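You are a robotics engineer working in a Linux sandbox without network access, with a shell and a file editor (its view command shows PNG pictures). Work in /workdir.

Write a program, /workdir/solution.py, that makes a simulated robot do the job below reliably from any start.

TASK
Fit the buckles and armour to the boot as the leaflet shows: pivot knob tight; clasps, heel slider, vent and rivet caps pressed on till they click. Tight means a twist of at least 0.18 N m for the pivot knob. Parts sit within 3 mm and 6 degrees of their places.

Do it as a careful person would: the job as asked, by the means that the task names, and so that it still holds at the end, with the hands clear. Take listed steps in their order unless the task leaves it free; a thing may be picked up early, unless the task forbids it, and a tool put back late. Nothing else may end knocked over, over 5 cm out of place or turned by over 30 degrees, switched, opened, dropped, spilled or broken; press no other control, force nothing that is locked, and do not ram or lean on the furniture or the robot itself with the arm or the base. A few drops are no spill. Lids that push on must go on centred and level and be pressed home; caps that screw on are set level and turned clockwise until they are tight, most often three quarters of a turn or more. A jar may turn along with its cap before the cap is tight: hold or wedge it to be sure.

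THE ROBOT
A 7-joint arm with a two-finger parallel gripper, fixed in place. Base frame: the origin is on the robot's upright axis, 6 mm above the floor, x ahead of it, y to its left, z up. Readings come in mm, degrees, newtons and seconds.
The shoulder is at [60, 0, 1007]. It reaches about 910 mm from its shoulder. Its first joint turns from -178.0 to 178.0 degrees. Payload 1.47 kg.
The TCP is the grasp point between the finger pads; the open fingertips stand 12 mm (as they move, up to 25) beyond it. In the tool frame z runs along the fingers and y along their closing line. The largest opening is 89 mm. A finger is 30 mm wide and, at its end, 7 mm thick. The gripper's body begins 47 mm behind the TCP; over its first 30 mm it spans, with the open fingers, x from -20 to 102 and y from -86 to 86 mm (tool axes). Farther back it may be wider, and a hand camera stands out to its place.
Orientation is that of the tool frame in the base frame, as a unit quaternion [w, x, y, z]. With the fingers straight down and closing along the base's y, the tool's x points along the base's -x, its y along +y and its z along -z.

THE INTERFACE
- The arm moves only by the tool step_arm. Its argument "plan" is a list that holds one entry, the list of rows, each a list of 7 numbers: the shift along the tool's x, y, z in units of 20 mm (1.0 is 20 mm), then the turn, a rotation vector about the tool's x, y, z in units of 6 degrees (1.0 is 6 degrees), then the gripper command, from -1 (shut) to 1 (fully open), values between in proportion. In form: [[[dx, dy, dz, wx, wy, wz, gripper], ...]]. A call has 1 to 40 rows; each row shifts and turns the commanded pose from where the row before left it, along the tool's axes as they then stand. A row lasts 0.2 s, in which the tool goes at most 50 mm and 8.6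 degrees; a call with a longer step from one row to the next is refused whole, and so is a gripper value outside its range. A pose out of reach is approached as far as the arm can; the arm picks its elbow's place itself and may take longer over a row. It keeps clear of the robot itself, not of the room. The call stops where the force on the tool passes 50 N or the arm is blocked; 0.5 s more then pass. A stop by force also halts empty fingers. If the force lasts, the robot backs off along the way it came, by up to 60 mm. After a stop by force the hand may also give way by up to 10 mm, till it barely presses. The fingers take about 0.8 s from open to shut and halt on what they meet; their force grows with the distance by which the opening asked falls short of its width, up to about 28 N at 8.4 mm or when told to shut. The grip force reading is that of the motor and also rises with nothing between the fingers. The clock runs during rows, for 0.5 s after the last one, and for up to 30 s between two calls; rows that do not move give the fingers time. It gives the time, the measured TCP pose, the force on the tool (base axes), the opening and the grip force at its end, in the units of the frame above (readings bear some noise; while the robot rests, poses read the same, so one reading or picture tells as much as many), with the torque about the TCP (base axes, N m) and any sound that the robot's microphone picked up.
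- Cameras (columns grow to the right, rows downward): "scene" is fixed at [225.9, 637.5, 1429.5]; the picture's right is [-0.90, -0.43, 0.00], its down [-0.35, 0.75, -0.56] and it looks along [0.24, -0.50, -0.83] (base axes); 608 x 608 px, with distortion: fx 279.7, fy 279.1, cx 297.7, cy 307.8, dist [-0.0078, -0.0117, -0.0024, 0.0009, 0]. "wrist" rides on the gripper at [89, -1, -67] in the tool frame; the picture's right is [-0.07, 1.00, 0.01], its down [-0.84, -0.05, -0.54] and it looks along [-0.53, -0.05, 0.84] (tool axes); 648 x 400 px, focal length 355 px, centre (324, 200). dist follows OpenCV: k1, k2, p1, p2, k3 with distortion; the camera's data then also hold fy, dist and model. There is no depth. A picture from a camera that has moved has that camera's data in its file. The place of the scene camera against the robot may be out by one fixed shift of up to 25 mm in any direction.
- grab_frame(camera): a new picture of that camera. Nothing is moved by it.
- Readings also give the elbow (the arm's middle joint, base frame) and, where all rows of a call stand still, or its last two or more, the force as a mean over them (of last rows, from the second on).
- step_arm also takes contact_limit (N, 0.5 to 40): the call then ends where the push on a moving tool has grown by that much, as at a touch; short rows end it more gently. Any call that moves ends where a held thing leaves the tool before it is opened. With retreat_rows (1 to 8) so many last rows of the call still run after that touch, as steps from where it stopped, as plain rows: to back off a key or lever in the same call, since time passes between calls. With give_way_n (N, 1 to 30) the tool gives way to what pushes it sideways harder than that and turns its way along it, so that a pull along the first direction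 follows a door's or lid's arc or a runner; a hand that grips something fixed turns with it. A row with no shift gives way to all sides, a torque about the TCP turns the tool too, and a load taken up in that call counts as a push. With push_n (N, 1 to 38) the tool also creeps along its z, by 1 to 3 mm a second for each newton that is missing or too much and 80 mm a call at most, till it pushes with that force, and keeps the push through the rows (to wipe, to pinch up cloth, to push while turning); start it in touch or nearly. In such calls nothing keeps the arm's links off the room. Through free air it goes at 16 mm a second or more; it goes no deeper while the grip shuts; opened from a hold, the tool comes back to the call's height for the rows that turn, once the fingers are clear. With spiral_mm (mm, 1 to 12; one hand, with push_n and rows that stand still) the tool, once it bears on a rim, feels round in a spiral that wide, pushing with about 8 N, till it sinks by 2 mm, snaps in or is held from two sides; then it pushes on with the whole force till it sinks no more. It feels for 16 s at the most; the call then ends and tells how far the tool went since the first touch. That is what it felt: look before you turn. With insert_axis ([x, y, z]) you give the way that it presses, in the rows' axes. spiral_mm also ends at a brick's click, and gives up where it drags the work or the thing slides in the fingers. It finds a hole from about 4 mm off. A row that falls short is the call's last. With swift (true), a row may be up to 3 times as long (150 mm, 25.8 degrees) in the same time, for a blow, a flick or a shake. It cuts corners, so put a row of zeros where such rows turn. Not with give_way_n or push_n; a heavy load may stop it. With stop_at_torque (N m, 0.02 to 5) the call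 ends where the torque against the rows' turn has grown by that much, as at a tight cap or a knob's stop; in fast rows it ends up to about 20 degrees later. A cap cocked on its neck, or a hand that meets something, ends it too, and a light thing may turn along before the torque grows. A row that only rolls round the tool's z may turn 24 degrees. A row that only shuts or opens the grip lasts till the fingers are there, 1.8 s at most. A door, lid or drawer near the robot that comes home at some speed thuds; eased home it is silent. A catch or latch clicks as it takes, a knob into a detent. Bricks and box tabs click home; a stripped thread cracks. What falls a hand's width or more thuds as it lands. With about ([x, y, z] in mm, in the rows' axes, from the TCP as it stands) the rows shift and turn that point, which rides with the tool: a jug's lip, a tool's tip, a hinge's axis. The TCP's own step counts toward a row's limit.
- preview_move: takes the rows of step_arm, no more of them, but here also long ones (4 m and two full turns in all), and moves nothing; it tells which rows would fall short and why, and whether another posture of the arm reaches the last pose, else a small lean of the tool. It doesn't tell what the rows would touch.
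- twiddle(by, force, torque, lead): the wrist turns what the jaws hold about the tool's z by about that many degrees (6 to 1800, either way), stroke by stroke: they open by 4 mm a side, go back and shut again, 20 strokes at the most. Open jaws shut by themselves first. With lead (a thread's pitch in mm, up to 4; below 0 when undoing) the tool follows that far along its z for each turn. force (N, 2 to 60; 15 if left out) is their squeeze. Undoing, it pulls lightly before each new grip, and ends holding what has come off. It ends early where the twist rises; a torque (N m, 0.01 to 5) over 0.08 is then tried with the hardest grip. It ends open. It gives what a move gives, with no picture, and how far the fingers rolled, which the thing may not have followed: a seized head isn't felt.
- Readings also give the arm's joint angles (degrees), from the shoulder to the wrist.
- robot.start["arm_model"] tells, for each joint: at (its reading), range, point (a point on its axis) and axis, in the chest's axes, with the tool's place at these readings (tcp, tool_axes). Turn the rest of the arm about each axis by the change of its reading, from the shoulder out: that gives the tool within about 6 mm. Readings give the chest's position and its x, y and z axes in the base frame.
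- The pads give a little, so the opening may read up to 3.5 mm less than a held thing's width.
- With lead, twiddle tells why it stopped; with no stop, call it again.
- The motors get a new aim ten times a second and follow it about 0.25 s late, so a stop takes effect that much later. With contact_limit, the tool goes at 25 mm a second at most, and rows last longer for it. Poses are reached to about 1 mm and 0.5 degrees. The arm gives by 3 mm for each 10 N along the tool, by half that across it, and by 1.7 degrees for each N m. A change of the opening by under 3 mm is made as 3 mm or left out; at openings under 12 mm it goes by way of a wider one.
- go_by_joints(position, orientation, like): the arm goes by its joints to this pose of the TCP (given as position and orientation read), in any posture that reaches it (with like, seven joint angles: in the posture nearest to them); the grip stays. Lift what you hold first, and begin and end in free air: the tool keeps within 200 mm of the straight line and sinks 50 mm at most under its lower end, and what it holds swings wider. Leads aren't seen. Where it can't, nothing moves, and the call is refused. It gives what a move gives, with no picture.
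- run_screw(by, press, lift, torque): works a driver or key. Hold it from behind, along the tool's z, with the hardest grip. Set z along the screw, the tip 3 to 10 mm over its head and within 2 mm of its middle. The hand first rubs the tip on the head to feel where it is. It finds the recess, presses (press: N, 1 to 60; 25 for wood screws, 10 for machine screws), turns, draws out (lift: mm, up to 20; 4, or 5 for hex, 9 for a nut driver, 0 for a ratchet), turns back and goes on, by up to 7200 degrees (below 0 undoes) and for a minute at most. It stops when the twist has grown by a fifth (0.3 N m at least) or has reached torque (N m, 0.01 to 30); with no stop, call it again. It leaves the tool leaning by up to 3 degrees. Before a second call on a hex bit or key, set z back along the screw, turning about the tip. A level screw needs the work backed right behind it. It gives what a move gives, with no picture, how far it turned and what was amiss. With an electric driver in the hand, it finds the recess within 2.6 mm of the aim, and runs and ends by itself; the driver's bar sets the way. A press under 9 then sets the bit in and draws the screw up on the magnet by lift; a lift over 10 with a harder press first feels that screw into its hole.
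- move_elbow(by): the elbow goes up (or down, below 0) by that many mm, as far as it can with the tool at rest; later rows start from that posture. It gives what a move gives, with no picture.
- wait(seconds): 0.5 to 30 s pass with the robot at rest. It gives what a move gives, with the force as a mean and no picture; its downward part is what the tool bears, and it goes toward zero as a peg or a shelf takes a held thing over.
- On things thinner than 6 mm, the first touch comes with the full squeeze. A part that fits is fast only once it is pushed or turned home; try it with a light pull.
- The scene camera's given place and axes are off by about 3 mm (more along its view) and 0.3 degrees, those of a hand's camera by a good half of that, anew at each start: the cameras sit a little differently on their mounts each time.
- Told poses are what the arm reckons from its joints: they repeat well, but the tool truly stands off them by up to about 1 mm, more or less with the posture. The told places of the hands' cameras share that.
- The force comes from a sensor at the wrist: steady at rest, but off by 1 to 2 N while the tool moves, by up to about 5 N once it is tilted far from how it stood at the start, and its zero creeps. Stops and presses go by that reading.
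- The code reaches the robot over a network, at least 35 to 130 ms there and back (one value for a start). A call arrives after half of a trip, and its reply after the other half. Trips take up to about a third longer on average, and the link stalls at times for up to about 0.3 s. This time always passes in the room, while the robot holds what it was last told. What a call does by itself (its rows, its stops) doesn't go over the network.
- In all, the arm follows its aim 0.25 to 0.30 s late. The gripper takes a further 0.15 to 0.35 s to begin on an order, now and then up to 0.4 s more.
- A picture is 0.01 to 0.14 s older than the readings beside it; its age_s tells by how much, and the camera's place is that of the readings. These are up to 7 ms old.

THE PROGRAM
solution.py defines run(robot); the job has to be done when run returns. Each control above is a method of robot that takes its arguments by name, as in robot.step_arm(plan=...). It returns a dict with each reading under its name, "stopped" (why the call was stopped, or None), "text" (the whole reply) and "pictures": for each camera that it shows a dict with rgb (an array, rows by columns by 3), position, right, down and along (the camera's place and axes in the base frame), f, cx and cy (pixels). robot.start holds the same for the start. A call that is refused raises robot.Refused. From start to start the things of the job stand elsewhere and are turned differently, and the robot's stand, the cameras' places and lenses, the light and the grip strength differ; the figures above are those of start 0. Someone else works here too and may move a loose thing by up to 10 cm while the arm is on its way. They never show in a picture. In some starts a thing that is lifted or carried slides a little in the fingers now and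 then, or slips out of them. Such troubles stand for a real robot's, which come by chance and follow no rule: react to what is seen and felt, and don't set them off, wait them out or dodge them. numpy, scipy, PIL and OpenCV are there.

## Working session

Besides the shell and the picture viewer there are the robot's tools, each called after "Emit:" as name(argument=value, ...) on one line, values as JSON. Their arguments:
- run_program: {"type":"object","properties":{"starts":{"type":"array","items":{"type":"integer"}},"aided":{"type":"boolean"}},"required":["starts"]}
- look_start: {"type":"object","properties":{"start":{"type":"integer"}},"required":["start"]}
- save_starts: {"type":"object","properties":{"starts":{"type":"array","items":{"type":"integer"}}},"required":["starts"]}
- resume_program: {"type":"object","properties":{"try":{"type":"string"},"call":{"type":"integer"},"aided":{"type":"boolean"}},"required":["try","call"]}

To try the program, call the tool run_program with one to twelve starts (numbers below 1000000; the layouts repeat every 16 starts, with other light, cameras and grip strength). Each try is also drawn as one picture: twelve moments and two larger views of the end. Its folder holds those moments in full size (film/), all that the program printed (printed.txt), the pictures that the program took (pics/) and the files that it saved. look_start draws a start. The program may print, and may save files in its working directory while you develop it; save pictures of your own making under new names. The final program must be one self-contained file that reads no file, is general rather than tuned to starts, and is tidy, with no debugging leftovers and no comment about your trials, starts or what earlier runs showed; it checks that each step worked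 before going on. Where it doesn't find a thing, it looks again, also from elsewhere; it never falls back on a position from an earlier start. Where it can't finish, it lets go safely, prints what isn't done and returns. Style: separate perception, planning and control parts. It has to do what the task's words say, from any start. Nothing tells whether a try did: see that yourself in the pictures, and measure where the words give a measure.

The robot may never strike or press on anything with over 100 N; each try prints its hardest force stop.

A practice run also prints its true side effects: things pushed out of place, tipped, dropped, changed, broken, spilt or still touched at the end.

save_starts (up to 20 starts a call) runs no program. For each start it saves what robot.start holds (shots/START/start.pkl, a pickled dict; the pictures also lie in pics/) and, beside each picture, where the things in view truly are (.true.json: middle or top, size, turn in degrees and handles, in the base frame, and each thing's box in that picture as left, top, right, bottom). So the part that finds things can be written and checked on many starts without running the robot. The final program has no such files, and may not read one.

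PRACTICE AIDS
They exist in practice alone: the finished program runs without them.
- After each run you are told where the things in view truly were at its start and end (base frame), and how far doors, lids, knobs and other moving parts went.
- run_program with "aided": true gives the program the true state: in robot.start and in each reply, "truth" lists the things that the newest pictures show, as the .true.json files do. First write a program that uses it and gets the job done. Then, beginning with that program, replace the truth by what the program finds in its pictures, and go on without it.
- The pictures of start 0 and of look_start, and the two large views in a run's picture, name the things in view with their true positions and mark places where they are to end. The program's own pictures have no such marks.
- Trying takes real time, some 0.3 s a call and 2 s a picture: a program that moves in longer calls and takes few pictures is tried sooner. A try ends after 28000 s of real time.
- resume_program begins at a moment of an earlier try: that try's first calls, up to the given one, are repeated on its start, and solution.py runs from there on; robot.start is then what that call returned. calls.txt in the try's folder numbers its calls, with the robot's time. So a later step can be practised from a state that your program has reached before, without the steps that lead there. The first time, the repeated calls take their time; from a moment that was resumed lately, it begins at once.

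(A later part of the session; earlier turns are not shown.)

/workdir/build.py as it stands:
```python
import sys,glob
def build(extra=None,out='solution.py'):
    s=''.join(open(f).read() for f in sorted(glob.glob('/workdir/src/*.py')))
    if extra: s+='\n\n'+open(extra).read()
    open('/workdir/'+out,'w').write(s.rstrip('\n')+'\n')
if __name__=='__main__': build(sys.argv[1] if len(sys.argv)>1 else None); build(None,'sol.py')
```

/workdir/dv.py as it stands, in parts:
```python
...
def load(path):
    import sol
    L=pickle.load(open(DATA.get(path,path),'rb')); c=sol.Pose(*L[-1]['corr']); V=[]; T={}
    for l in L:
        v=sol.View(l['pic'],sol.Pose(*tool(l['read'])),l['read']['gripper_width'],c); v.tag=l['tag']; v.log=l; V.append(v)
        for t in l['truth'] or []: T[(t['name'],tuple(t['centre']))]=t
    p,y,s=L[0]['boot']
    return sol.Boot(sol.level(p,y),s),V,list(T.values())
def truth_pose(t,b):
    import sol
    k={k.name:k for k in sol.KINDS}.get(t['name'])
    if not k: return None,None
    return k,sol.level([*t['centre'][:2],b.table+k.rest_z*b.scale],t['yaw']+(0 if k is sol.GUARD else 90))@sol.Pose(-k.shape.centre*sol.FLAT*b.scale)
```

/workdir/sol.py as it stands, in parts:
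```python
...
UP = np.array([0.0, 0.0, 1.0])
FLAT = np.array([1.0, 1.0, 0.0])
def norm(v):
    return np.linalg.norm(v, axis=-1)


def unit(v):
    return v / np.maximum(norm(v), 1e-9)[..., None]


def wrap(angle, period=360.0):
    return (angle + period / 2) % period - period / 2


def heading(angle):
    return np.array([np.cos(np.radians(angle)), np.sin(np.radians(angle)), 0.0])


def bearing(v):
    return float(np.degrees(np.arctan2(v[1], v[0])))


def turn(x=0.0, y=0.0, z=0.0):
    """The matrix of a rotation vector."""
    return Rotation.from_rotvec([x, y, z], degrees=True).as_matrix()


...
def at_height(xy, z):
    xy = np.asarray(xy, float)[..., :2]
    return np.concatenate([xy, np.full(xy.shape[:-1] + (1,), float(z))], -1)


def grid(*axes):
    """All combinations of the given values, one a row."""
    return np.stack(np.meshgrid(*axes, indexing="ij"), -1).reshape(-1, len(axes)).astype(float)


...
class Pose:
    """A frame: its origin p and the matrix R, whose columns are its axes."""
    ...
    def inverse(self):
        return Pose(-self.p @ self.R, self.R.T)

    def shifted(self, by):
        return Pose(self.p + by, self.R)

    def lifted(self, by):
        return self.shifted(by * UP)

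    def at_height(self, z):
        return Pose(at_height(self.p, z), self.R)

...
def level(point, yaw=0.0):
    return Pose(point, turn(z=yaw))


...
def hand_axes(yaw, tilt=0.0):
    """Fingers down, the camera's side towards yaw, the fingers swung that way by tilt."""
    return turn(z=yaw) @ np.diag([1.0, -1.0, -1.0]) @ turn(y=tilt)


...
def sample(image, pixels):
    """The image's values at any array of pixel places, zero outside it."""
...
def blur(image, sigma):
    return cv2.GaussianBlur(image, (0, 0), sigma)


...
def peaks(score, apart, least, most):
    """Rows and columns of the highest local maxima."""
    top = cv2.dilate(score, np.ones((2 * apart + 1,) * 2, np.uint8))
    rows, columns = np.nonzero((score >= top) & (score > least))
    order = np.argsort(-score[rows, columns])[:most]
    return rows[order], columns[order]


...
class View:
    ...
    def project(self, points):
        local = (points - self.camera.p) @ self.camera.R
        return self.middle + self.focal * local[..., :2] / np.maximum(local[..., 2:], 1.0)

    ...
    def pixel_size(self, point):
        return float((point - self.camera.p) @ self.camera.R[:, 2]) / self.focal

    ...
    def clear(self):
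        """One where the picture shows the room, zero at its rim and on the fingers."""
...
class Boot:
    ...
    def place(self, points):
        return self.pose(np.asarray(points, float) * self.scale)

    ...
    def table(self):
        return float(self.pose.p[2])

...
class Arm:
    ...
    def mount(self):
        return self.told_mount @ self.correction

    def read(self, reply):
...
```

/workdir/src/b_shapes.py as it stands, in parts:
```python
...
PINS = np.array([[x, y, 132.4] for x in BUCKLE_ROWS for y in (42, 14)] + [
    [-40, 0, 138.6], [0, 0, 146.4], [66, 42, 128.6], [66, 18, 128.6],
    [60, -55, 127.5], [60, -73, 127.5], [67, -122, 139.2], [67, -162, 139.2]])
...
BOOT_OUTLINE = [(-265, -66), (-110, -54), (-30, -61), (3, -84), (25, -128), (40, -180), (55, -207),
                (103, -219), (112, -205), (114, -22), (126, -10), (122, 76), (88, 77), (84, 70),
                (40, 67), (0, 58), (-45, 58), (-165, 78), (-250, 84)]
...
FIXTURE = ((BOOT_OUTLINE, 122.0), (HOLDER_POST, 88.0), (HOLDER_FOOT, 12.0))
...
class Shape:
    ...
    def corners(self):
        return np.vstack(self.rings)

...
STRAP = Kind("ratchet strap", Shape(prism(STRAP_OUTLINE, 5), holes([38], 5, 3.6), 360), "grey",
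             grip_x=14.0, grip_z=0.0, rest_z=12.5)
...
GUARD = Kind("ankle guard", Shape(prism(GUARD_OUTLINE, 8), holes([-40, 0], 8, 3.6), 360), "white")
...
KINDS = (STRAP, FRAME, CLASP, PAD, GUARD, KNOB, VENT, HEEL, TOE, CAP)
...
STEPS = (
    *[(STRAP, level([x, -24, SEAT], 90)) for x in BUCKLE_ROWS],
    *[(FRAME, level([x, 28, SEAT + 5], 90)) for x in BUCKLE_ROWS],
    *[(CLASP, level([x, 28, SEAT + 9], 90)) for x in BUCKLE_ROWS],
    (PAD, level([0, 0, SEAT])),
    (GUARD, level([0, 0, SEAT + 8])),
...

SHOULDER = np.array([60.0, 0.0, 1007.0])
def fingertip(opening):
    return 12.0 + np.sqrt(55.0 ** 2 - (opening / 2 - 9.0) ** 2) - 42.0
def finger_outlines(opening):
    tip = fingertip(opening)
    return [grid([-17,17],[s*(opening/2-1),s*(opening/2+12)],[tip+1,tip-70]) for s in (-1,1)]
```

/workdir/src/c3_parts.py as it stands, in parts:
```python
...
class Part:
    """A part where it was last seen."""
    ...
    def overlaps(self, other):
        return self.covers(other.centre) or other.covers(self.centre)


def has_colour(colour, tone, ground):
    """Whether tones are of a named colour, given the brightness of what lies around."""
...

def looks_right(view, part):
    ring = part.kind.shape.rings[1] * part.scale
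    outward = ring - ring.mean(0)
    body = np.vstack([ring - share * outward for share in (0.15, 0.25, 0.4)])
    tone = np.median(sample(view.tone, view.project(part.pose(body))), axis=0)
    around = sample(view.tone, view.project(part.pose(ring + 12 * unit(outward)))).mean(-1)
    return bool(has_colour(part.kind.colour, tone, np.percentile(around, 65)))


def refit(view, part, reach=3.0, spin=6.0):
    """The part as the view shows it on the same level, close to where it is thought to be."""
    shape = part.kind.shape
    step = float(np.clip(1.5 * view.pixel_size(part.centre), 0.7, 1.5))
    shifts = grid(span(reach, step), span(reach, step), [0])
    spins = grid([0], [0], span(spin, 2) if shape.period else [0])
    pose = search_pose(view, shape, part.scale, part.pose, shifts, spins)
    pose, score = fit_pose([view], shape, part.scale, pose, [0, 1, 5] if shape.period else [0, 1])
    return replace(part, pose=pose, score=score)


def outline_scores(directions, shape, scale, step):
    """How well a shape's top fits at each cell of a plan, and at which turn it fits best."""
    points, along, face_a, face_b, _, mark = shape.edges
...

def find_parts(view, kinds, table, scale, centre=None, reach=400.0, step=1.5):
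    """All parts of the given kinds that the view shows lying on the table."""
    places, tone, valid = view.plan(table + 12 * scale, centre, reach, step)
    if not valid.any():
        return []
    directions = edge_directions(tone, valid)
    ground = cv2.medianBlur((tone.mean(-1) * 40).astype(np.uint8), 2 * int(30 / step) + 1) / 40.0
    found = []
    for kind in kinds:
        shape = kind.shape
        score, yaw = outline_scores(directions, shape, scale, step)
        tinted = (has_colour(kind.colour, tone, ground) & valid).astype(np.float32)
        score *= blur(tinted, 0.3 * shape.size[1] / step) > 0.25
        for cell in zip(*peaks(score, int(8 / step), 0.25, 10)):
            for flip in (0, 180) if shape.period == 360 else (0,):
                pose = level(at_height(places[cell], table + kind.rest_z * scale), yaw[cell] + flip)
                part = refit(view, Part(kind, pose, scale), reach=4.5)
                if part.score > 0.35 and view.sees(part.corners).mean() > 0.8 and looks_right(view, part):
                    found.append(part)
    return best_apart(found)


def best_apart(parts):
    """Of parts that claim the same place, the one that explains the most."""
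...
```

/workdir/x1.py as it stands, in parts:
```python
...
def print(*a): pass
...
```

View /workdir/v/a.png

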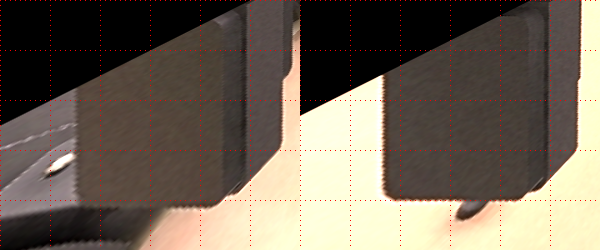

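```bash
cd /workdir; python3 - <<'E'
s=open('src/c3_parts.py').read()
a=s.index('def looks_right'); b=s.index('def refit')
s=s[:a]+'''def looks_right(view, part):
    """Whether the part has its colour and, if that is a strong one, it ends at the outline."""
    ring = part.kind.shape.rings[1] * part.scale
    outward = ring - ring.mean(0)
    body = np.vstack([ring - share * outward for share in (0.15, 0.25, 0.4)])
    tone = np.median(sample(view.tone, view.project(part.pose(body))), axis=0)
    around = sample(view.tone, view.project(part.pose(ring + 12 * unit(outward)))).mean(-1)
    colour, ground = part.kind.colour, np.percentile(around, 65)
    if not has_colour(colour, tone, ground):
        return False
    if colour in ("grey", "white"):
        return True
    outside = np.ones(view.clear.shape, np.uint8)
    cv2.fillConvexPoly(outside, cv2.convexHull(np.round(view.project(part.corners)).astype(np.int32)), 0)
    margin = 1.5 + 1.5 / view.pixel_size(part.centre)
    rim = (abs(cv2.distanceTransform(outside, cv2.DIST_L2, 3) - margin) < 0.7) & (view.clear > 0)
    if colour == "black":
        ground = tone.mean() + 0.55
    return bool(rim.any() and has_colour(colour, view.tone[rim], ground).mean() < 0.12)


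'''+s[b:]
s=s.replace('''        score, yaw = outline_scores(directions, shape, scale, step)
        tinted = (has_colour(kind.colour, tone, ground) & valid).astype(np.float32)
        score *= blur(tinted, 0.3 * shape.size[1] / step) > 0.25
        for cell in zip(*peaks(score, int(8 / step), 0.25, 10)):''','''        tinted = (has_colour(kind.colour, tone, ground) & valid).astype(np.float32)
        tinted = blur(tinted, 0.3 * shape.size[1] / step) > 0.25
        if not tinted.any():
            continue
        score, yaw = outline_scores(directions, shape, scale, step)
        for cell in zip(*peaks(score * tinted, int(4 / step), 0.25, 14)):''')
s=s.replace("reach=400.0, step=1.5","reach=300.0, step=1.5")
open('src/c3_parts.py','w').write(s)
s=open('src/b_shapes.py').read()
s=s[:s.index('SHOULDER =')]+'''SHOULDER = np.array([60.0, 0.0, 1007.0])
WRIST_BEHIND, WRIST_ASIDE = 247.0, 76.0    # from the TCP to the middle of the wrist
WRIST_REACH = (225.0, 636.0)               # from the shoulder to the middle of the wrist
FULL_OPENING = 88.8
FINGER_HALF_WIDTH = 15.0


def fingertip(opening):
    """How far the fingertips stand beyond the TCP; they swing on links of 55 mm."""
    return np.sqrt(55.0 ** 2 - (opening / 2 - 9.0) ** 2) - 30.0


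def finger_outlines(opening):
    """Corners of the space that each finger hides from the wrist camera, in the tool frame."""
    half, tip = opening / 2, fingertip(opening)
    section = np.vstack([grid([-16, 16], [half - 0.5, half + 8], [tip + 0.5]),
                         grid([-16, 16], [half - 0.5, half + 16], [tip - 12, tip - 70])])
    return [section, section * [1, -1, 1]]


def hand_boxes(opening):
    """The hand as boxes in the tool frame, each given by two opposite corners."""
    half, tip = opening / 2, fingertip(opening)
    knuckle = 57.0 + 0.65 * half
    finger = np.array([[[-15, half, tip - 20], [15, half + 9, tip]],
                       [[-17, half, tip - 65], [17, half + 15, tip - 20]]])
    body = [[[-18, -half - 32, -50], [18, half + 32, tip - 55]],
            [[-20, -knuckle, -105], [20, knuckle, -47]],
            [[-28, -57, -80], [28, 57, -47]],
            [[-43, -57, -260], [43, 57, -80]],
            [[-66, -48, -135], [-30, 48, -80]],
            [[30, -10, -135], [75, 10, -85]],
            [[66, -26, -108], [114, 26, -58]]]
    return np.vstack([finger, finger * [1, -1, 1], body])


'''
open('src/b_shapes.py','w').write(s)
E
cat > src/d_plan.py <<'E'
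# ======================================================================================
# Planning
# ======================================================================================


def azimuth(point):
    return bearing(point - SHOULDER)


def radius(point):
    return float(norm((point - SHOULDER) * FLAT))


def wrist_distance(pose):
    to_shoulder = pose.inverse()(SHOULDER) + [0.0, 0.0, WRIST_BEHIND]
    return float(np.hypot(norm(to_shoulder[:2]) - WRIST_ASIDE, to_shoulder[2]))


def reachable(pose):
    return WRIST_REACH[0] < wrist_distance(pose) < WRIST_REACH[1]


def within_reach(pose):
    """The pose, swung outward and at last drawn in by as much as the arm needs."""
    outward = heading(azimuth(pose.p))
    for _ in range(200):
        if wrist_distance(pose) < WRIST_REACH[1]:
            break
        if pose.R[:, 2] @ outward < 0.85:
            pose = Pose(pose.p, turn(*np.cross(outward, UP)) @ pose.R)
        else:
            pose = pose.shifted(-3.0 * outward)
    return pose


def wrist_setting(pose):
    """The hand's swing from the vertical and its roll, both against the arm's own plane."""
    R = turn(z=-azimuth(pose.p)) @ pose.R
    swing = Rotation.align_vectors([R[:, 2]], [-UP])[0]
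    return swing.as_rotvec(degrees=True), bearing(swing.inv().apply(R[:, 0]))


def way_through(start, last_joint, goals, step):
    """Poses along straight lines, rolling the way that keeps the last joint off its stops."""
    way = []
    swing0, roll0 = wrist_setting(start)
    roll0 = wrap(roll0 + last_joint) - last_joint
    for end in goals:
        swing1, roll1 = wrist_setting(end)
        nearest = roll0 + wrap(roll1 - roll0)
        if abs(nearest) < 190 or abs(nearest - roll0) < 20:
            roll1 = nearest
        angle = norm(swing1 - swing0) + abs(roll1 - roll0 + wrap(azimuth(end.p) - azimuth(start.p)))
        count = int(max(norm(end.p - start.p) / step, angle / 7.5)) + 1
        for t in np.arange(1, count + 1) / count:
            p = start.p + t * (end.p - start.p)
            swing, roll = swing0 + t * (swing1 - swing0), roll0 + t * (roll1 - roll0)
            way.append(Pose(p, turn(z=azimuth(p)) @ turn(*swing) @ hand_axes(roll)))
        start, swing0, roll0 = end, swing1, roll1
    return way


def looking_at(point, axes, distance, mount):
    """The hand's pose that has the point in the middle of the wrist camera's picture."""
    return Pose(point - axes @ mount([0.0, 0.0, distance]), axes)


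def overlooking(point, distance, mount):
    """A pose that shows the point from as nearly straight above as the arm can manage."""
    first = int(np.clip((radius(point) - 250) / 8, 0, 32))
    for tilt in range(first, 70, 2):
        pose = looking_at(point, hand_axes(azimuth(point), tilt), distance, mount)
        if wrist_distance(pose) < WRIST_REACH[1] - 10:
            break
    return within_reach(pose)


def solid_points(outline, height):
    """Points on the top and the walls of an upright block."""
    outline = np.float32(outline)
    rim = np.vstack([np.linspace(a, b, int(norm(b - a) / 5) + 1, endpoint=False)
                     for a, b in zip(outline, np.roll(outline, -1, axis=0))])
    cells = grid(*(np.arange(low, high, 8.0) for low, high in zip(outline.min(0), outline.max(0))))
    top = [cell for cell in cells if cv2.pointPolygonTest(outline, tuple(cell), False) > 0]
    return np.vstack([at_height(top, height)] + [at_height(rim, z) for z in np.arange(height, 0, -12.0)])


def clearance(pose, opening, points):
    """The distance from the hand to the nearest of the points, up to 30 mm."""
    local = pose.inverse()(points)
    local = local[(abs(local - [24, 0, -110]) < [120, 116, 170]).all(1)]
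    boxes = hand_boxes(opening)
    outside = abs(local[:, None] - boxes.mean(1)) - abs(boxes[:, 1] - boxes[:, 0]) / 2
    return float(np.min(norm(np.maximum(outside, 0)) + np.minimum(outside.max(-1), 0), initial=30.0))


class Bench:
    """What is known of the table: the boot, the leaflet, the strap rest and the parts."""

    def __init__(self, boot):
        self.boot = boot
        self.fixture = boot.place(np.vstack([PINS] + [solid_points(*block) for block in FIXTURE]))
        self.leaflet = np.zeros((0, 3))
        self.rest = np.zeros((0, 3))
        self.loose = []
        self.fitted = []
        self.travel_height = boot.table + 152.0 * boot.scale + 55.0

    def obstacles(self, without=None):
        parts = [part.points for part in self.loose + self.fitted if not (without and part.overlaps(without))]
        rest = [] if without and without.kind is STRAP else [self.rest]
        return np.vstack([self.fixture, self.leaflet, *rest, *parts])

    def hides(self, view, point):
        """Whether the boot or the leaflet stands between the camera and a point on the table."""
        ray = view.camera.p - point
        ray = ray / ray[2] * self.boot.scale
        x, y, _ = self.boot.pose.inverse()(point + 60 * ray) / self.boot.scale
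        if cv2.pointPolygonTest(np.float32(BOOT_OUTLINE), (x, y), True) > 3:
            return True
        sight = point + np.arange(0, 270, 5)[:, None] * ray
        return len(self.leaflet) > 0 and cKDTree(self.leaflet).query(sight)[0].min() < 7

    def on_table(self, point):
        x, y, _ = self.boot.pose.inverse()(point)
        return -700 < x < 560 and -300 < y < 330

    def note(self, view, parts):
        """Takes newly seen parts into the list and gives those that can be real."""
        parts = [p for p in parts if self.on_table(p.centre) and not self.hides(view, p.centre)]
        self.loose = best_apart(self.loose + parts)
        return parts

    def forget(self, part):
        self.loose = [other for other in self.loose if not other.overlaps(part)]

    def update(self, part):
        self.forget(part)
        self.loose.append(part)

    def wanted(self, kind):
        return sum(k is kind for k, _ in STEPS) - sum(part.kind is kind for part in self.fitted)

    def known(self, kind):
        """The likeliest loose parts of a kind, as many as are still to be fitted."""
        parts = sorted((part for part in self.loose if part.kind is kind), key=lambda part: -part.score)
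        return parts[:self.wanted(kind)]

    def missing(self):
        return [kind for kind in KINDS if sum(p.score > 0.45 for p in self.known(kind)) < self.wanted(kind)]

    def seat(self, place):
        return self.boot.pose @ Pose(place.p * self.boot.scale, place.R)

    def way_up(self, pose):
        """Poses from the given one up to the travel height."""
        heights = np.arange(pose.p[2] + 20.0, self.travel_height - 10.0, 30.0)
        return [within_reach(pose.at_height(z)) for z in [*heights, max(pose.p[2], self.travel_height)]]


@dataclass
class Grasp:
    """A way to take a part, in the part's own frame."""

    yaw: float
    tilt: float
    along: float
    width: float
    spare: float

    @property
    def opening(self):
        return min(self.width + self.spare, FULL_OPENING)

    def pose(self, part, tips=0.0):
        """The hand's pose with the shut fingers' lowest edge that far over the part's underside."""
        axes = hand_axes(part.pose.yaw + self.yaw, self.tilt)
        corner = -np.sign(self.tilt) * FINGER_HALF_WIDTH
        back = corner * max(0.0, 1 - abs(self.tilt) / 45) ** 2 * heading(part.pose.yaw + self.yaw)
        spot = part.pose([self.along, 0.0, 0.0]) + back + tips * UP
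        return Pose(spot - axes @ [corner, 0.0, fingertip(self.width)], axes)


def fitting_grasps(part):
    """Upright grasps in which a part can go straight to its seat."""
    shape = part.kind.shape
    yaws = (0, 180) if shape.period else range(0, 360, 15)
    return [Grasp(yaw, 0.0, part.kind.grip_x * part.scale, shape.size[1] * part.scale, spare)
            for yaw, spare in product(yaws, (18.0, 9.0))]


def moving_grasps(part):
    """Any grasp that will do to move a part to a better place."""
    size, centre = part.kind.shape.size * part.scale, part.kind.shape.centre * part.scale
    if part.kind.shape.period:
        ends = (0.0,) if part.kind is GUARD else (0.0, 0.3 * size[0], -0.3 * size[0])
        holds = [(yaw, along, size[1]) for yaw, along in product((0, 180), ends)]
        holds += [(yaw, centre[0], size[0]) for yaw in (90, 270) if size[0] < FULL_OPENING - 9]
    else:
        holds = [(yaw, 0.0, size[1]) for yaw in range(0, 360, 15)]
    tilts = (0, -12, 12, -22, 22, -30, 30, 38, 45, 52, 58)
    return [Grasp(yaw, tilt, along, width, spare)
            for (yaw, along, width), tilt, spare in product(holds, tilts, (18.0, 9.0))]


def best_grasp(bench, part, grasps, least):
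    """The grasp that keeps best clear of everything, or None if none keeps the least distance."""
    points = bench.obstacles(without=part)
    points = points[norm((points - part.centre) * FLAT) < 300]
    best, best_merit = None, -np.inf
    for grasp in grasps:
        pose = grasp.pose(part, 1.0)
        camera_low = pose([114.0, 0.0, -58.0])[2] - bench.boot.table
        if not (reachable(pose) and reachable(pose.lifted(25)) and camera_low > 12):
            continue
        room = min(clearance(pose, grasp.opening, points), 14.0)
        roll = abs(wrist_setting(pose)[1])
        merit = (room + 0.25 * grasp.spare - 0.12 * abs(grasp.tilt) - 0.05 * abs(grasp.along)
                 - 0.01 * roll - 0.05 * max(0.0, roll - 140))
        if room >= least and merit > best_merit and all(
                clearance(above, grasp.opening, points) >= least for above in bench.way_up(pose)):
            best, best_merit = grasp, merit
    return best


def free_spot(bench, part, hold, opening):
    """The hand's pose that lays a held part where it can be taken upright with room to spare."""
    points = bench.obstacles(without=part)
    spots = bench.boot.pose(grid(np.arange(-500, 360, 15), np.arange(-190, 150, 15), [0]))
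    room = cKDTree(points[:, :2]).query(spots[:, :2])[0] - part.kind.shape.size[0] / 2
    tall = cKDTree(points[points[:, 2] > bench.boot.table + 40, :2]).query(spots[:, :2])[0]
    reach = norm((spots - SHOULDER) * FLAT)
    merit = (np.minimum(room, 45) + 0.4 * np.minimum(tall, 110) - 0.04 * norm(spots - part.centre)
             - 0.5 * np.maximum(0, abs(reach - 570) - 100))
    for spot in spots[np.argsort(-merit)[:80]]:
        for spin in (0, 30, -30, 60, -60, 90, -90):
            yaw = part.pose.yaw + wrap(azimuth(spot) - azimuth(part.centre)) + spin
            pose = level(spot, yaw) @ Pose(-part.kind.shape.centre * FLAT) @ hold.inverse()
            if reachable(pose) and all(clearance(p, opening, points) > 8 for p in [pose] + bench.way_up(pose)):
                return pose
    return None


E
python3 build.py; cat > t8.py <<'E'
from t6 import *
for i in sorted(DATA):
    b,V,T=load(i); B=Bench(b); T=[t for t in T if truth_pose(t,b)[0]]
    B.loose=[Part(*truth_pose(t,b),b.scale) for t in T]; out=[]
    for p in B.loose:
        g=best_grasp(B,p,fitting_grasps(p),4)
        if not g:
            g=best_grasp(B,p,moving_grasps(p),2)
            out.append((p.kind.name[-5:],int(radius(p.centre)),g and (g.yaw,g.tilt,int(g.along),int(clearance(g.pose(p,1),g.opening,B.obstacles(p))),free_spot(B,p,g.pose(p,1).inverse()@p.pose,g.opening) is not None)))
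    print(i,out)
E
time python3 t8.py
```

```text
1 [('e pad', 412, (270, -22, 0, 16, True)), ('clasp', 435, (0, 30, 0, 15, True)), ('clasp', 758, (90, 12, 0, 30, True)), (' knob', 646, (255, -22, 0, 10, True)), ('lider', 530, (90, -30, 0, 13, True)), (' vent', 445, (90, 58, 0, 11, True))]
2 [('clasp', 471, (0, 38, 0, 17, True)), ('clasp', 456, (180, -12, -14, 18, True)), ('clasp', 492, (0, 58, -14, 12, True)), ('lider', 735, (0, 12, 0, 30, True))]
3 [('frame', 590, (90, 0, 0, 16, True)), ('e pad', 524, (300, -12, 0, 13, True)), ('clasp', 470, (0, 30, -14, 17, True)), ('clasp', 497, (0, 58, -14, 12, True)), ('lider', 673, None), (' vent', 799, (270, 38, 0, 30, True))]
4 [('frame', 725, None), ('e pad', 526, (315, -22, 0, 18, True)), ('lider', 679, (270, 0, 0, 30, True)), ('clasp', 457, None), (' knob', 438, (0, 38, 0, 15, True)), (' vent', 769, (270, 22, 0, 28, True)), ('t cap', 712, (225, 12, 0, 12, True))]
5 [('frame', 737, (0, 12, 0, 30, True)), ('frame', 520, (180, -12, -17, 21, True)), ('guard', 546, None), ('clasp', 500, (0, 45, -15, 22, True)), ('clasp', 471, (0, 38, 0, 16, True)), ('clasp', 498, (0, 52, -15, 16, True)), ('lider', 643, (0, 38, 0, 16, True)), ('t cap', 848, (300, 45, 0, 27, True))]
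6 [('frame', 642, (90, 0, 0, 14, True)), ('clasp', 467, (0, 38, 0, 16, True)), ('clasp', 443, None), ('lider', 545, (0, 38, -13, 14, True)), (' vent', 771, (0, 58, -11, 11, True))]
7 [('lider', 693, (270, 0, 0, 6, True)), ('clasp', 526, (180, -30, -15, 17, True)), ('clasp', 464, (270, 58, 0, 2, True)), (' knob', 717, (315, 12, 0, 30, True)), ('t cap', 632, (105, 52, 0, 6, True))]
8 [('e pad', 434, (255, -22, 0, 12, True)), ('clasp', 430, (180, -30, -16, 14, True)), ('clasp', 422, (0, 52, -16, 10, True)), ('lider', 617, (270, -30, 0, 12, True))]
9 [('frame', 610, (90, 0, 0, 18, True)), ('e pad', 509, (255, -22, 0, 17, True)), ('clasp', 422, (0, 30, -14, 19, True)), ('clasp', 333, (270, 0, 0, 17, True)), ('lider', 775, (0, 22, 0, 4, True)), (' vent', 717, (0, 58, -10, 6, True)), ('t cap', 744, (300, 12, 0, 30, True)), ('t cap', 759, (315, 12, 0, 30, True))]
10 [('frame', 721, (0, 0, -17, 30, True)), ('e pad', 505, (45, 52, 0, 12, True)), ('guard', 607, (0, -12, 0, 15, True)), ('lider', 458, (180, 30, 0, 15, True)), ('clasp', 788, (270, 22, 0, 14, True)), ('clasp', 479, (0, 38, 0, 13, True)), ('lider', 813, None), (' vent', 470, (0, 38, 0, 13, True))]
11 [('frame', 573, (90, -12, 0, 17, True)), ('e pad', 493, (255, -12, 0, 14, True)), ('clasp', 463, (180, -30, -16, 14, True)), ('clasp', 395, (90, -30, 0, 12, True)), ('lider', 695, None), (' vent', 590, None)]
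12 [('frame', 480, (180, 38, 17, 17, True)), ('frame', 655, (90, -12, 0, 13, True)), ('clasp', 680, (0, 52, -15, 13, True)), ('t cap', 717, (330, 12, 0, 27, True))]
13 [('frame', 772, (90, 22, 0, 30, True)), ('frame', 722, (90, 12, 0, 30, True)), ('frame', 679, (90, -12, 0, 11, True)), ('clasp', 479, (180, -22, 0, 3, True)), ('clasp', 471, (180, 0, -15, 2, True)), (' vent', 734, (270, 12, 0, 17, True))]
14 [('e pad', 496, (255, -22, 0, 15, True)), ('guard', 570, (180, 45, 0, 14, True)), ('clasp', 510, (0, 38, -14, 3, True)), ('clasp', 448, (0, 30, 0, 15, True)), ('lider', 737, (0, 12, -13, 25, True)), (' vent', 797, (0, 30, -11, 14, True))]
real	0m22.457s
user	0m22.033s
sys	0m0.481s
```

```bash
cd /workdir && ls && cat src/a_head.py src/b_shapes.py
```

```text
P0.npy
Q.npy
build.py
dv.py
kin.py
lib0.py
pics
runs
shots
sol.py
solution.py
src
start0
t1.py
t2.py
t3.py
t4.py
t5.py
t6.py
t7.py
t8.py
v
x1.py
x_log.py
"""Fits the buckles and the armour to the motorcycle boot, in the leaflet's order.

Lengths are in mm, angles in degrees and forces in newtons. The file has five parts:
geometry, the shapes of the kit and the hand, perception, planning and control.
"""
from dataclasses import dataclass, field, replace
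from functools import cached_property
from itertools import combinations, product

import cv2
import numpy as np
from scipy.optimize import least_squares
from scipy.spatial import cKDTree
from scipy.spatial.transform import Rotation

# ======================================================================================
# Geometry
# ======================================================================================

UP = np.array([0.0, 0.0, 1.0])
FLAT = np.array([1.0, 1.0, 0.0])


def norm(v):
    return np.linalg.norm(v, axis=-1)


def unit(v):
    return v / np.maximum(norm(v), 1e-9)[..., None]


def wrap(angle, period=360.0):
    return (angle + period / 2) % period - period / 2


def heading(angle):
    return np.array([np.cos(np.radians(angle)), np.sin(np.radians(angle)), 0.0])


def bearing(v):
    return float(np.degrees(np.arctan2(v[1], v[0])))


def turn(x=0.0, y=0.0, z=0.0):
    """The matrix of a rotation vector."""
    return Rotation.from_rotvec([x, y, z], degrees=True).as_matrix()


def turn_vector(matrix):
    return Rotation.from_matrix(matrix).as_rotvec(degrees=True)


def at_height(xy, z):
    xy = np.asarray(xy, float)[..., :2]
    return np.concatenate([xy, np.full(xy.shape[:-1] + (1,), float(z))], -1)


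def grid(*axes):
    """All combinations of the given values, one a row."""
    return np.stack(np.meshgrid(*axes, indexing="ij"), -1).reshape(-1, len(axes)).astype(float)


def span(reach, step):
    """Steps to both sides of zero."""
    count = int(reach / step + 1e-6)
    return np.arange(-count, count + 1) * float(step)


class Pose:
    """A frame: its origin p and the matrix R, whose columns are its axes."""

    def __init__(self, p=(0.0, 0.0, 0.0), R=None):
        self.p = np.array(p, float)
        self.R = np.eye(3) if R is None else np.array(R, float)

    def __call__(self, points):
        return np.asarray(points, float) @ self.R.T + self.p

    def __matmul__(self, other):
        return Pose(self(other.p), self.R @ other.R)

    def inverse(self):
        return Pose(-self.p @ self.R, self.R.T)

    def shifted(self, by):
        return Pose(self.p + by, self.R)

    def lifted(self, by):
        return self.shifted(by * UP)

    def at_height(self, z):
        return Pose(at_height(self.p, z), self.R)

    def angle_to(self, other):
        return float(norm(turn_vector(self.R.T @ other.R)))

    @property
    def yaw(self):
        return bearing(self.R[:, 0])


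def level(point, yaw=0.0):
    return Pose(point, turn(z=yaw))


def small_move(six):
    return Pose(six[:3], turn(*six[3:]))


def hand_axes(yaw, tilt=0.0):
    """Fingers down, the camera's side towards yaw, the fingers swung that way by tilt."""
    return turn(z=yaw) @ np.diag([1.0, -1.0, -1.0]) @ turn(y=tilt)


# ======================================================================================
# Shapes: the kit at its drawing size, and the hand
# ======================================================================================

# The boot's frame lies on the table under the pivot stud, x towards the sole, y to the heel.
SEAT = 122.0
BUCKLE_ROWS = (-218.0, -165.0, -112.0)
PINS = np.array([[x, y, 132.4] for x in BUCKLE_ROWS for y in (42, 14)] + [
    [-40, 0, 138.6], [0, 0, 146.4], [66, 42, 128.6], [66, 18, 128.6],
    [60, -55, 127.5], [60, -73, 127.5], [67, -122, 139.2], [67, -162, 139.2]])
PIN_RADIUS, PIN_FLAT, PIN_BEVEL = 3.0, 2.1, 1.2
BOOT_OUTLINE = [(-265, -66), (-110, -54), (-30, -61), (3, -84), (25, -128), (40, -180), (55, -207),
                (103, -219), (112, -205), (114, -22), (126, -10), (122, 76), (88, 77), (84, 70),
                (40, 67), (0, 58), (-45, 58), (-165, 78), (-250, 84)]
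HOLDER_POST = [(-322, -15), (-262, -15), (-256, 26), (-322, 26)]
HOLDER_FOOT = [(-328, -43), (-272, -43), (-272, 52), (-328, 52)]
FIXTURE = ((BOOT_OUTLINE, 122.0), (HOLDER_POST, 88.0), (HOLDER_FOOT, 12.0))


def disc(radius, x=0.0, corners=24):
    return np.array([[x, 0.0] + radius * heading(360.0 * k / corners)[:2] for k in range(corners)])


def oblong(length, width, cut=0.0, x=0.0, y=0.0):
    """A rectangle's outline, anticlockwise, with its corners cut off."""
    a, b = length / 2, width / 2
    half = [(a, b - cut), (a - cut, b), (cut - a, b), (-a, b - cut)] if cut else [(a, b), (-a, b)]
    return np.vstack([half, np.negative(half)]) + [x, y]


def prism(outline, height):
    return [at_height(outline, 0.0), at_height(outline, height)]


def bevelled(length, width, cut, shoulder, height, bevel):
    top = oblong(length - 2 * bevel, width - 2 * bevel, cut - 0.5 * bevel)
    return prism(oblong(length, width, cut), shoulder) + [at_height(top, height)]


def turned(*profile):
    return [at_height(disc(radius), z) for radius, z in profile]


def holes(xs, z, radius=3.4):
    return [at_height(disc(radius, x, 12), z) for x in xs]


def slots(count, pitch, length, width, z):
    return [at_height(oblong(width, length, x=(k - (count - 1) / 2) * pitch), z) for k in range(count)]


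@dataclass(eq=False)
class Shape:
    """A convex solid lofted through rings, lying on z = 0, with dark marks that face up."""

    rings: list
    marks: list = field(default_factory=list)
    period: float = 180.0    # the turn after which it looks the same; zero if it is round

    @cached_property
    def corners(self):
        return np.vstack(self.rings)

    @cached_property
    def size(self):
        return np.ptp(self.corners, axis=0)

    @cached_property
    def centre(self):
        return self.corners.min(0) + self.size / 2

    @cached_property
    def edges(self):
        """Points on the edges, their directions, both faces' normals, and flags: sharp, mark."""
        rings = np.array(self.rings)
        ahead = np.roll(rings, -1, axis=1)
        sides = unit(np.cross(ahead[:-1] - rings[:-1], rings[1:] - rings[:-1]))
        lid = np.broadcast_to(unit(rings[-1].mean(0) - rings[0].mean(0)), rings[:1].shape)
        faces = np.concatenate([-lid, sides, lid])
        lines = []
        for i, k in np.ndindex(rings.shape[:2]):
            sharp = faces[i, k] @ faces[i + 1, k] < 0.8
            lines.append((rings[i, k], ahead[i, k], faces[i, k], faces[i + 1, k], sharp, False))
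            if i:
                lines.append((rings[i - 1, k], rings[i, k], faces[i, k - 1], faces[i, k], False, False))
        for mark in self.marks:
            lines += [(a, b, UP, UP, True, True) for a, b in zip(mark, np.roll(mark, -1, axis=0))
                      if len(mark) > 4 or norm(b - a) > 3]
        rows = []
        for a, b, *rest in lines:
            count = max(1, round(norm(b - a) / 2.0))
            rows += [(a + (b - a) * (k + 0.5) / count, unit(b - a), *rest) for k in range(count)]
        return [np.array(column) for column in zip(*rows)]


def mirrored(half):
    return np.array(half + [(x, -y) for x, y in half[::-1] if y])


@dataclass(eq=False)
class Kind:
    """A sort of part: how it looks, where it is gripped and how it is fastened."""

    name: str
    shape: Shape
    colour: str
    fastening: str = "laid"    # laid, pressed or screwed
    grip_x: float = 0.0        # where along the part the fingers take it
    grip_z: float = 1.2        # how far over its underside the fingertips end
    rest_z: float = 0.0        # how far over the table it is kept


STRAP_OUTLINE = mirrored([(48, 4.5), (43.7, 9), (-41.5, 9), (-48.5, 4.5)])
GUARD_OUTLINE = mirrored([(27, 0), (21.8, 15.9), (8.3, 25.7), (-8.5, 25.7), (-52.5, 10.5), (-56.8, 0)])

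STRAP = Kind("ratchet strap", Shape(prism(STRAP_OUTLINE, 5), holes([38], 5, 3.6), 360), "grey",
             grip_x=14.0, grip_z=0.0, rest_z=12.5)
FRAME = Kind("buckle frame", Shape(prism(oblong(58, 25), 11),
                                   [at_height(oblong(52, 19), 11), *holes([-14, 14], 4, 3.7)]), "red")
CLASP = Kind("buckle clasp", Shape(bevelled(50, 17, 2.5, 13, 16, 2.4), slots(7, 5, 10, 1.7, 16.2)),
             "grey", "pressed", grip_z=7.5)
PAD = Kind("ankle pad", Shape(prism(disc(24, corners=48), 8), holes([0], 7, 3.6), 0), "yellow")
GUARD = Kind("ankle guard", Shape(prism(GUARD_OUTLINE, 8), holes([-40, 0], 8, 3.6), 360), "white")
KNOB = Kind("pivot knob", Shape(turned((13.5, 0), (13.5, 11.7), (7.1, 14)),
                                [at_height(disc(7.1)[::-1], 14)], 0), "black", "screwed", grip_z=3.5)
VENT = Kind("air vent", Shape(bevelled(38, 26, 5, 9.5, 12.3, 3), slots(5, 5, 14, 2, 12.5)),
            "white", "pressed")
HEEL = Kind("heel slider", Shape(bevelled(46, 30, 5, 9.3, 13.7, 3.5)), "red", "pressed")
TOE = Kind("toe slider", Shape(prism(oblong(72, 27, 7), 11), holes([-20, 20], 10, 3.5)), "white")
CAP = Kind("rivet cap", Shape(turned((7.8, 0), (7.8, 9), (4.5, 11.3)), period=0), "black", "pressed")
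KINDS = (STRAP, FRAME, CLASP, PAD, GUARD, KNOB, VENT, HEEL, TOE, CAP)

# The leaflet's steps: each part with its place on the boot.
STEPS = (
    *[(STRAP, level([x, -24, SEAT], 90)) for x in BUCKLE_ROWS],
    *[(FRAME, level([x, 28, SEAT + 5], 90)) for x in BUCKLE_ROWS],
    *[(CLASP, level([x, 28, SEAT + 9], 90)) for x in BUCKLE_ROWS],
    (PAD, level([0, 0, SEAT])),
    (GUARD, level([0, 0, SEAT + 8])),
    (KNOB, level([0, 0, SEAT + 16])),
    (VENT, level([60, -64, SEAT], 90)),
    (HEEL, level([66, 30, SEAT], 90)),
    (TOE, level([67, -142, SEAT], 90)),
    *[(CAP, level([67, y, SEAT + 11])) for y in (-162, -122)],
)

SHOULDER = np.array([60.0, 0.0, 1007.0])
WRIST_BEHIND, WRIST_ASIDE = 247.0, 76.0    # from the TCP to the middle of the wrist
WRIST_REACH = (225.0, 636.0)               # from the shoulder to the middle of the wrist
FULL_OPENING = 88.8
FINGER_HALF_WIDTH = 15.0


def fingertip(opening):
    """How far the fingertips stand beyond the TCP; they swing on links of 55 mm."""
    return np.sqrt(55.0 ** 2 - (opening / 2 - 9.0) ** 2) - 30.0


def finger_outlines(opening):
    """Corners of the space that each finger hides from the wrist camera, in the tool frame."""
    half, tip = opening / 2, fingertip(opening)
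    section = np.vstack([grid([-16, 16], [half - 0.5, half + 8], [tip + 0.5]),
                         grid([-16, 16], [half - 0.5, half + 16], [tip - 12, tip - 70])])
    return [section, section * [1, -1, 1]]


def hand_boxes(opening):
    """The hand as boxes in the tool frame, each given by two opposite corners."""
    half, tip = opening / 2, fingertip(opening)
    knuckle = 57.0 + 0.65 * half
    finger = np.array([[[-15, half, tip - 20], [15, half + 9, tip]],
                       [[-17, half, tip - 65], [17, half + 15, tip - 20]]])
    body = [[[-18, -half - 32, -50], [18, half + 32, tip - 55]],
            [[-20, -knuckle, -105], [20, knuckle, -47]],
            [[-28, -57, -80], [28, 57, -47]],
            [[-43, -57, -260], [43, 57, -80]],
            [[-66, -48, -135], [-30, 48, -80]],
            [[30, -10, -135], [75, 10, -85]],
            [[66, -26, -108], [114, 26, -58]]]
    return np.vstack([finger, finger * [1, -1, 1], body])
```

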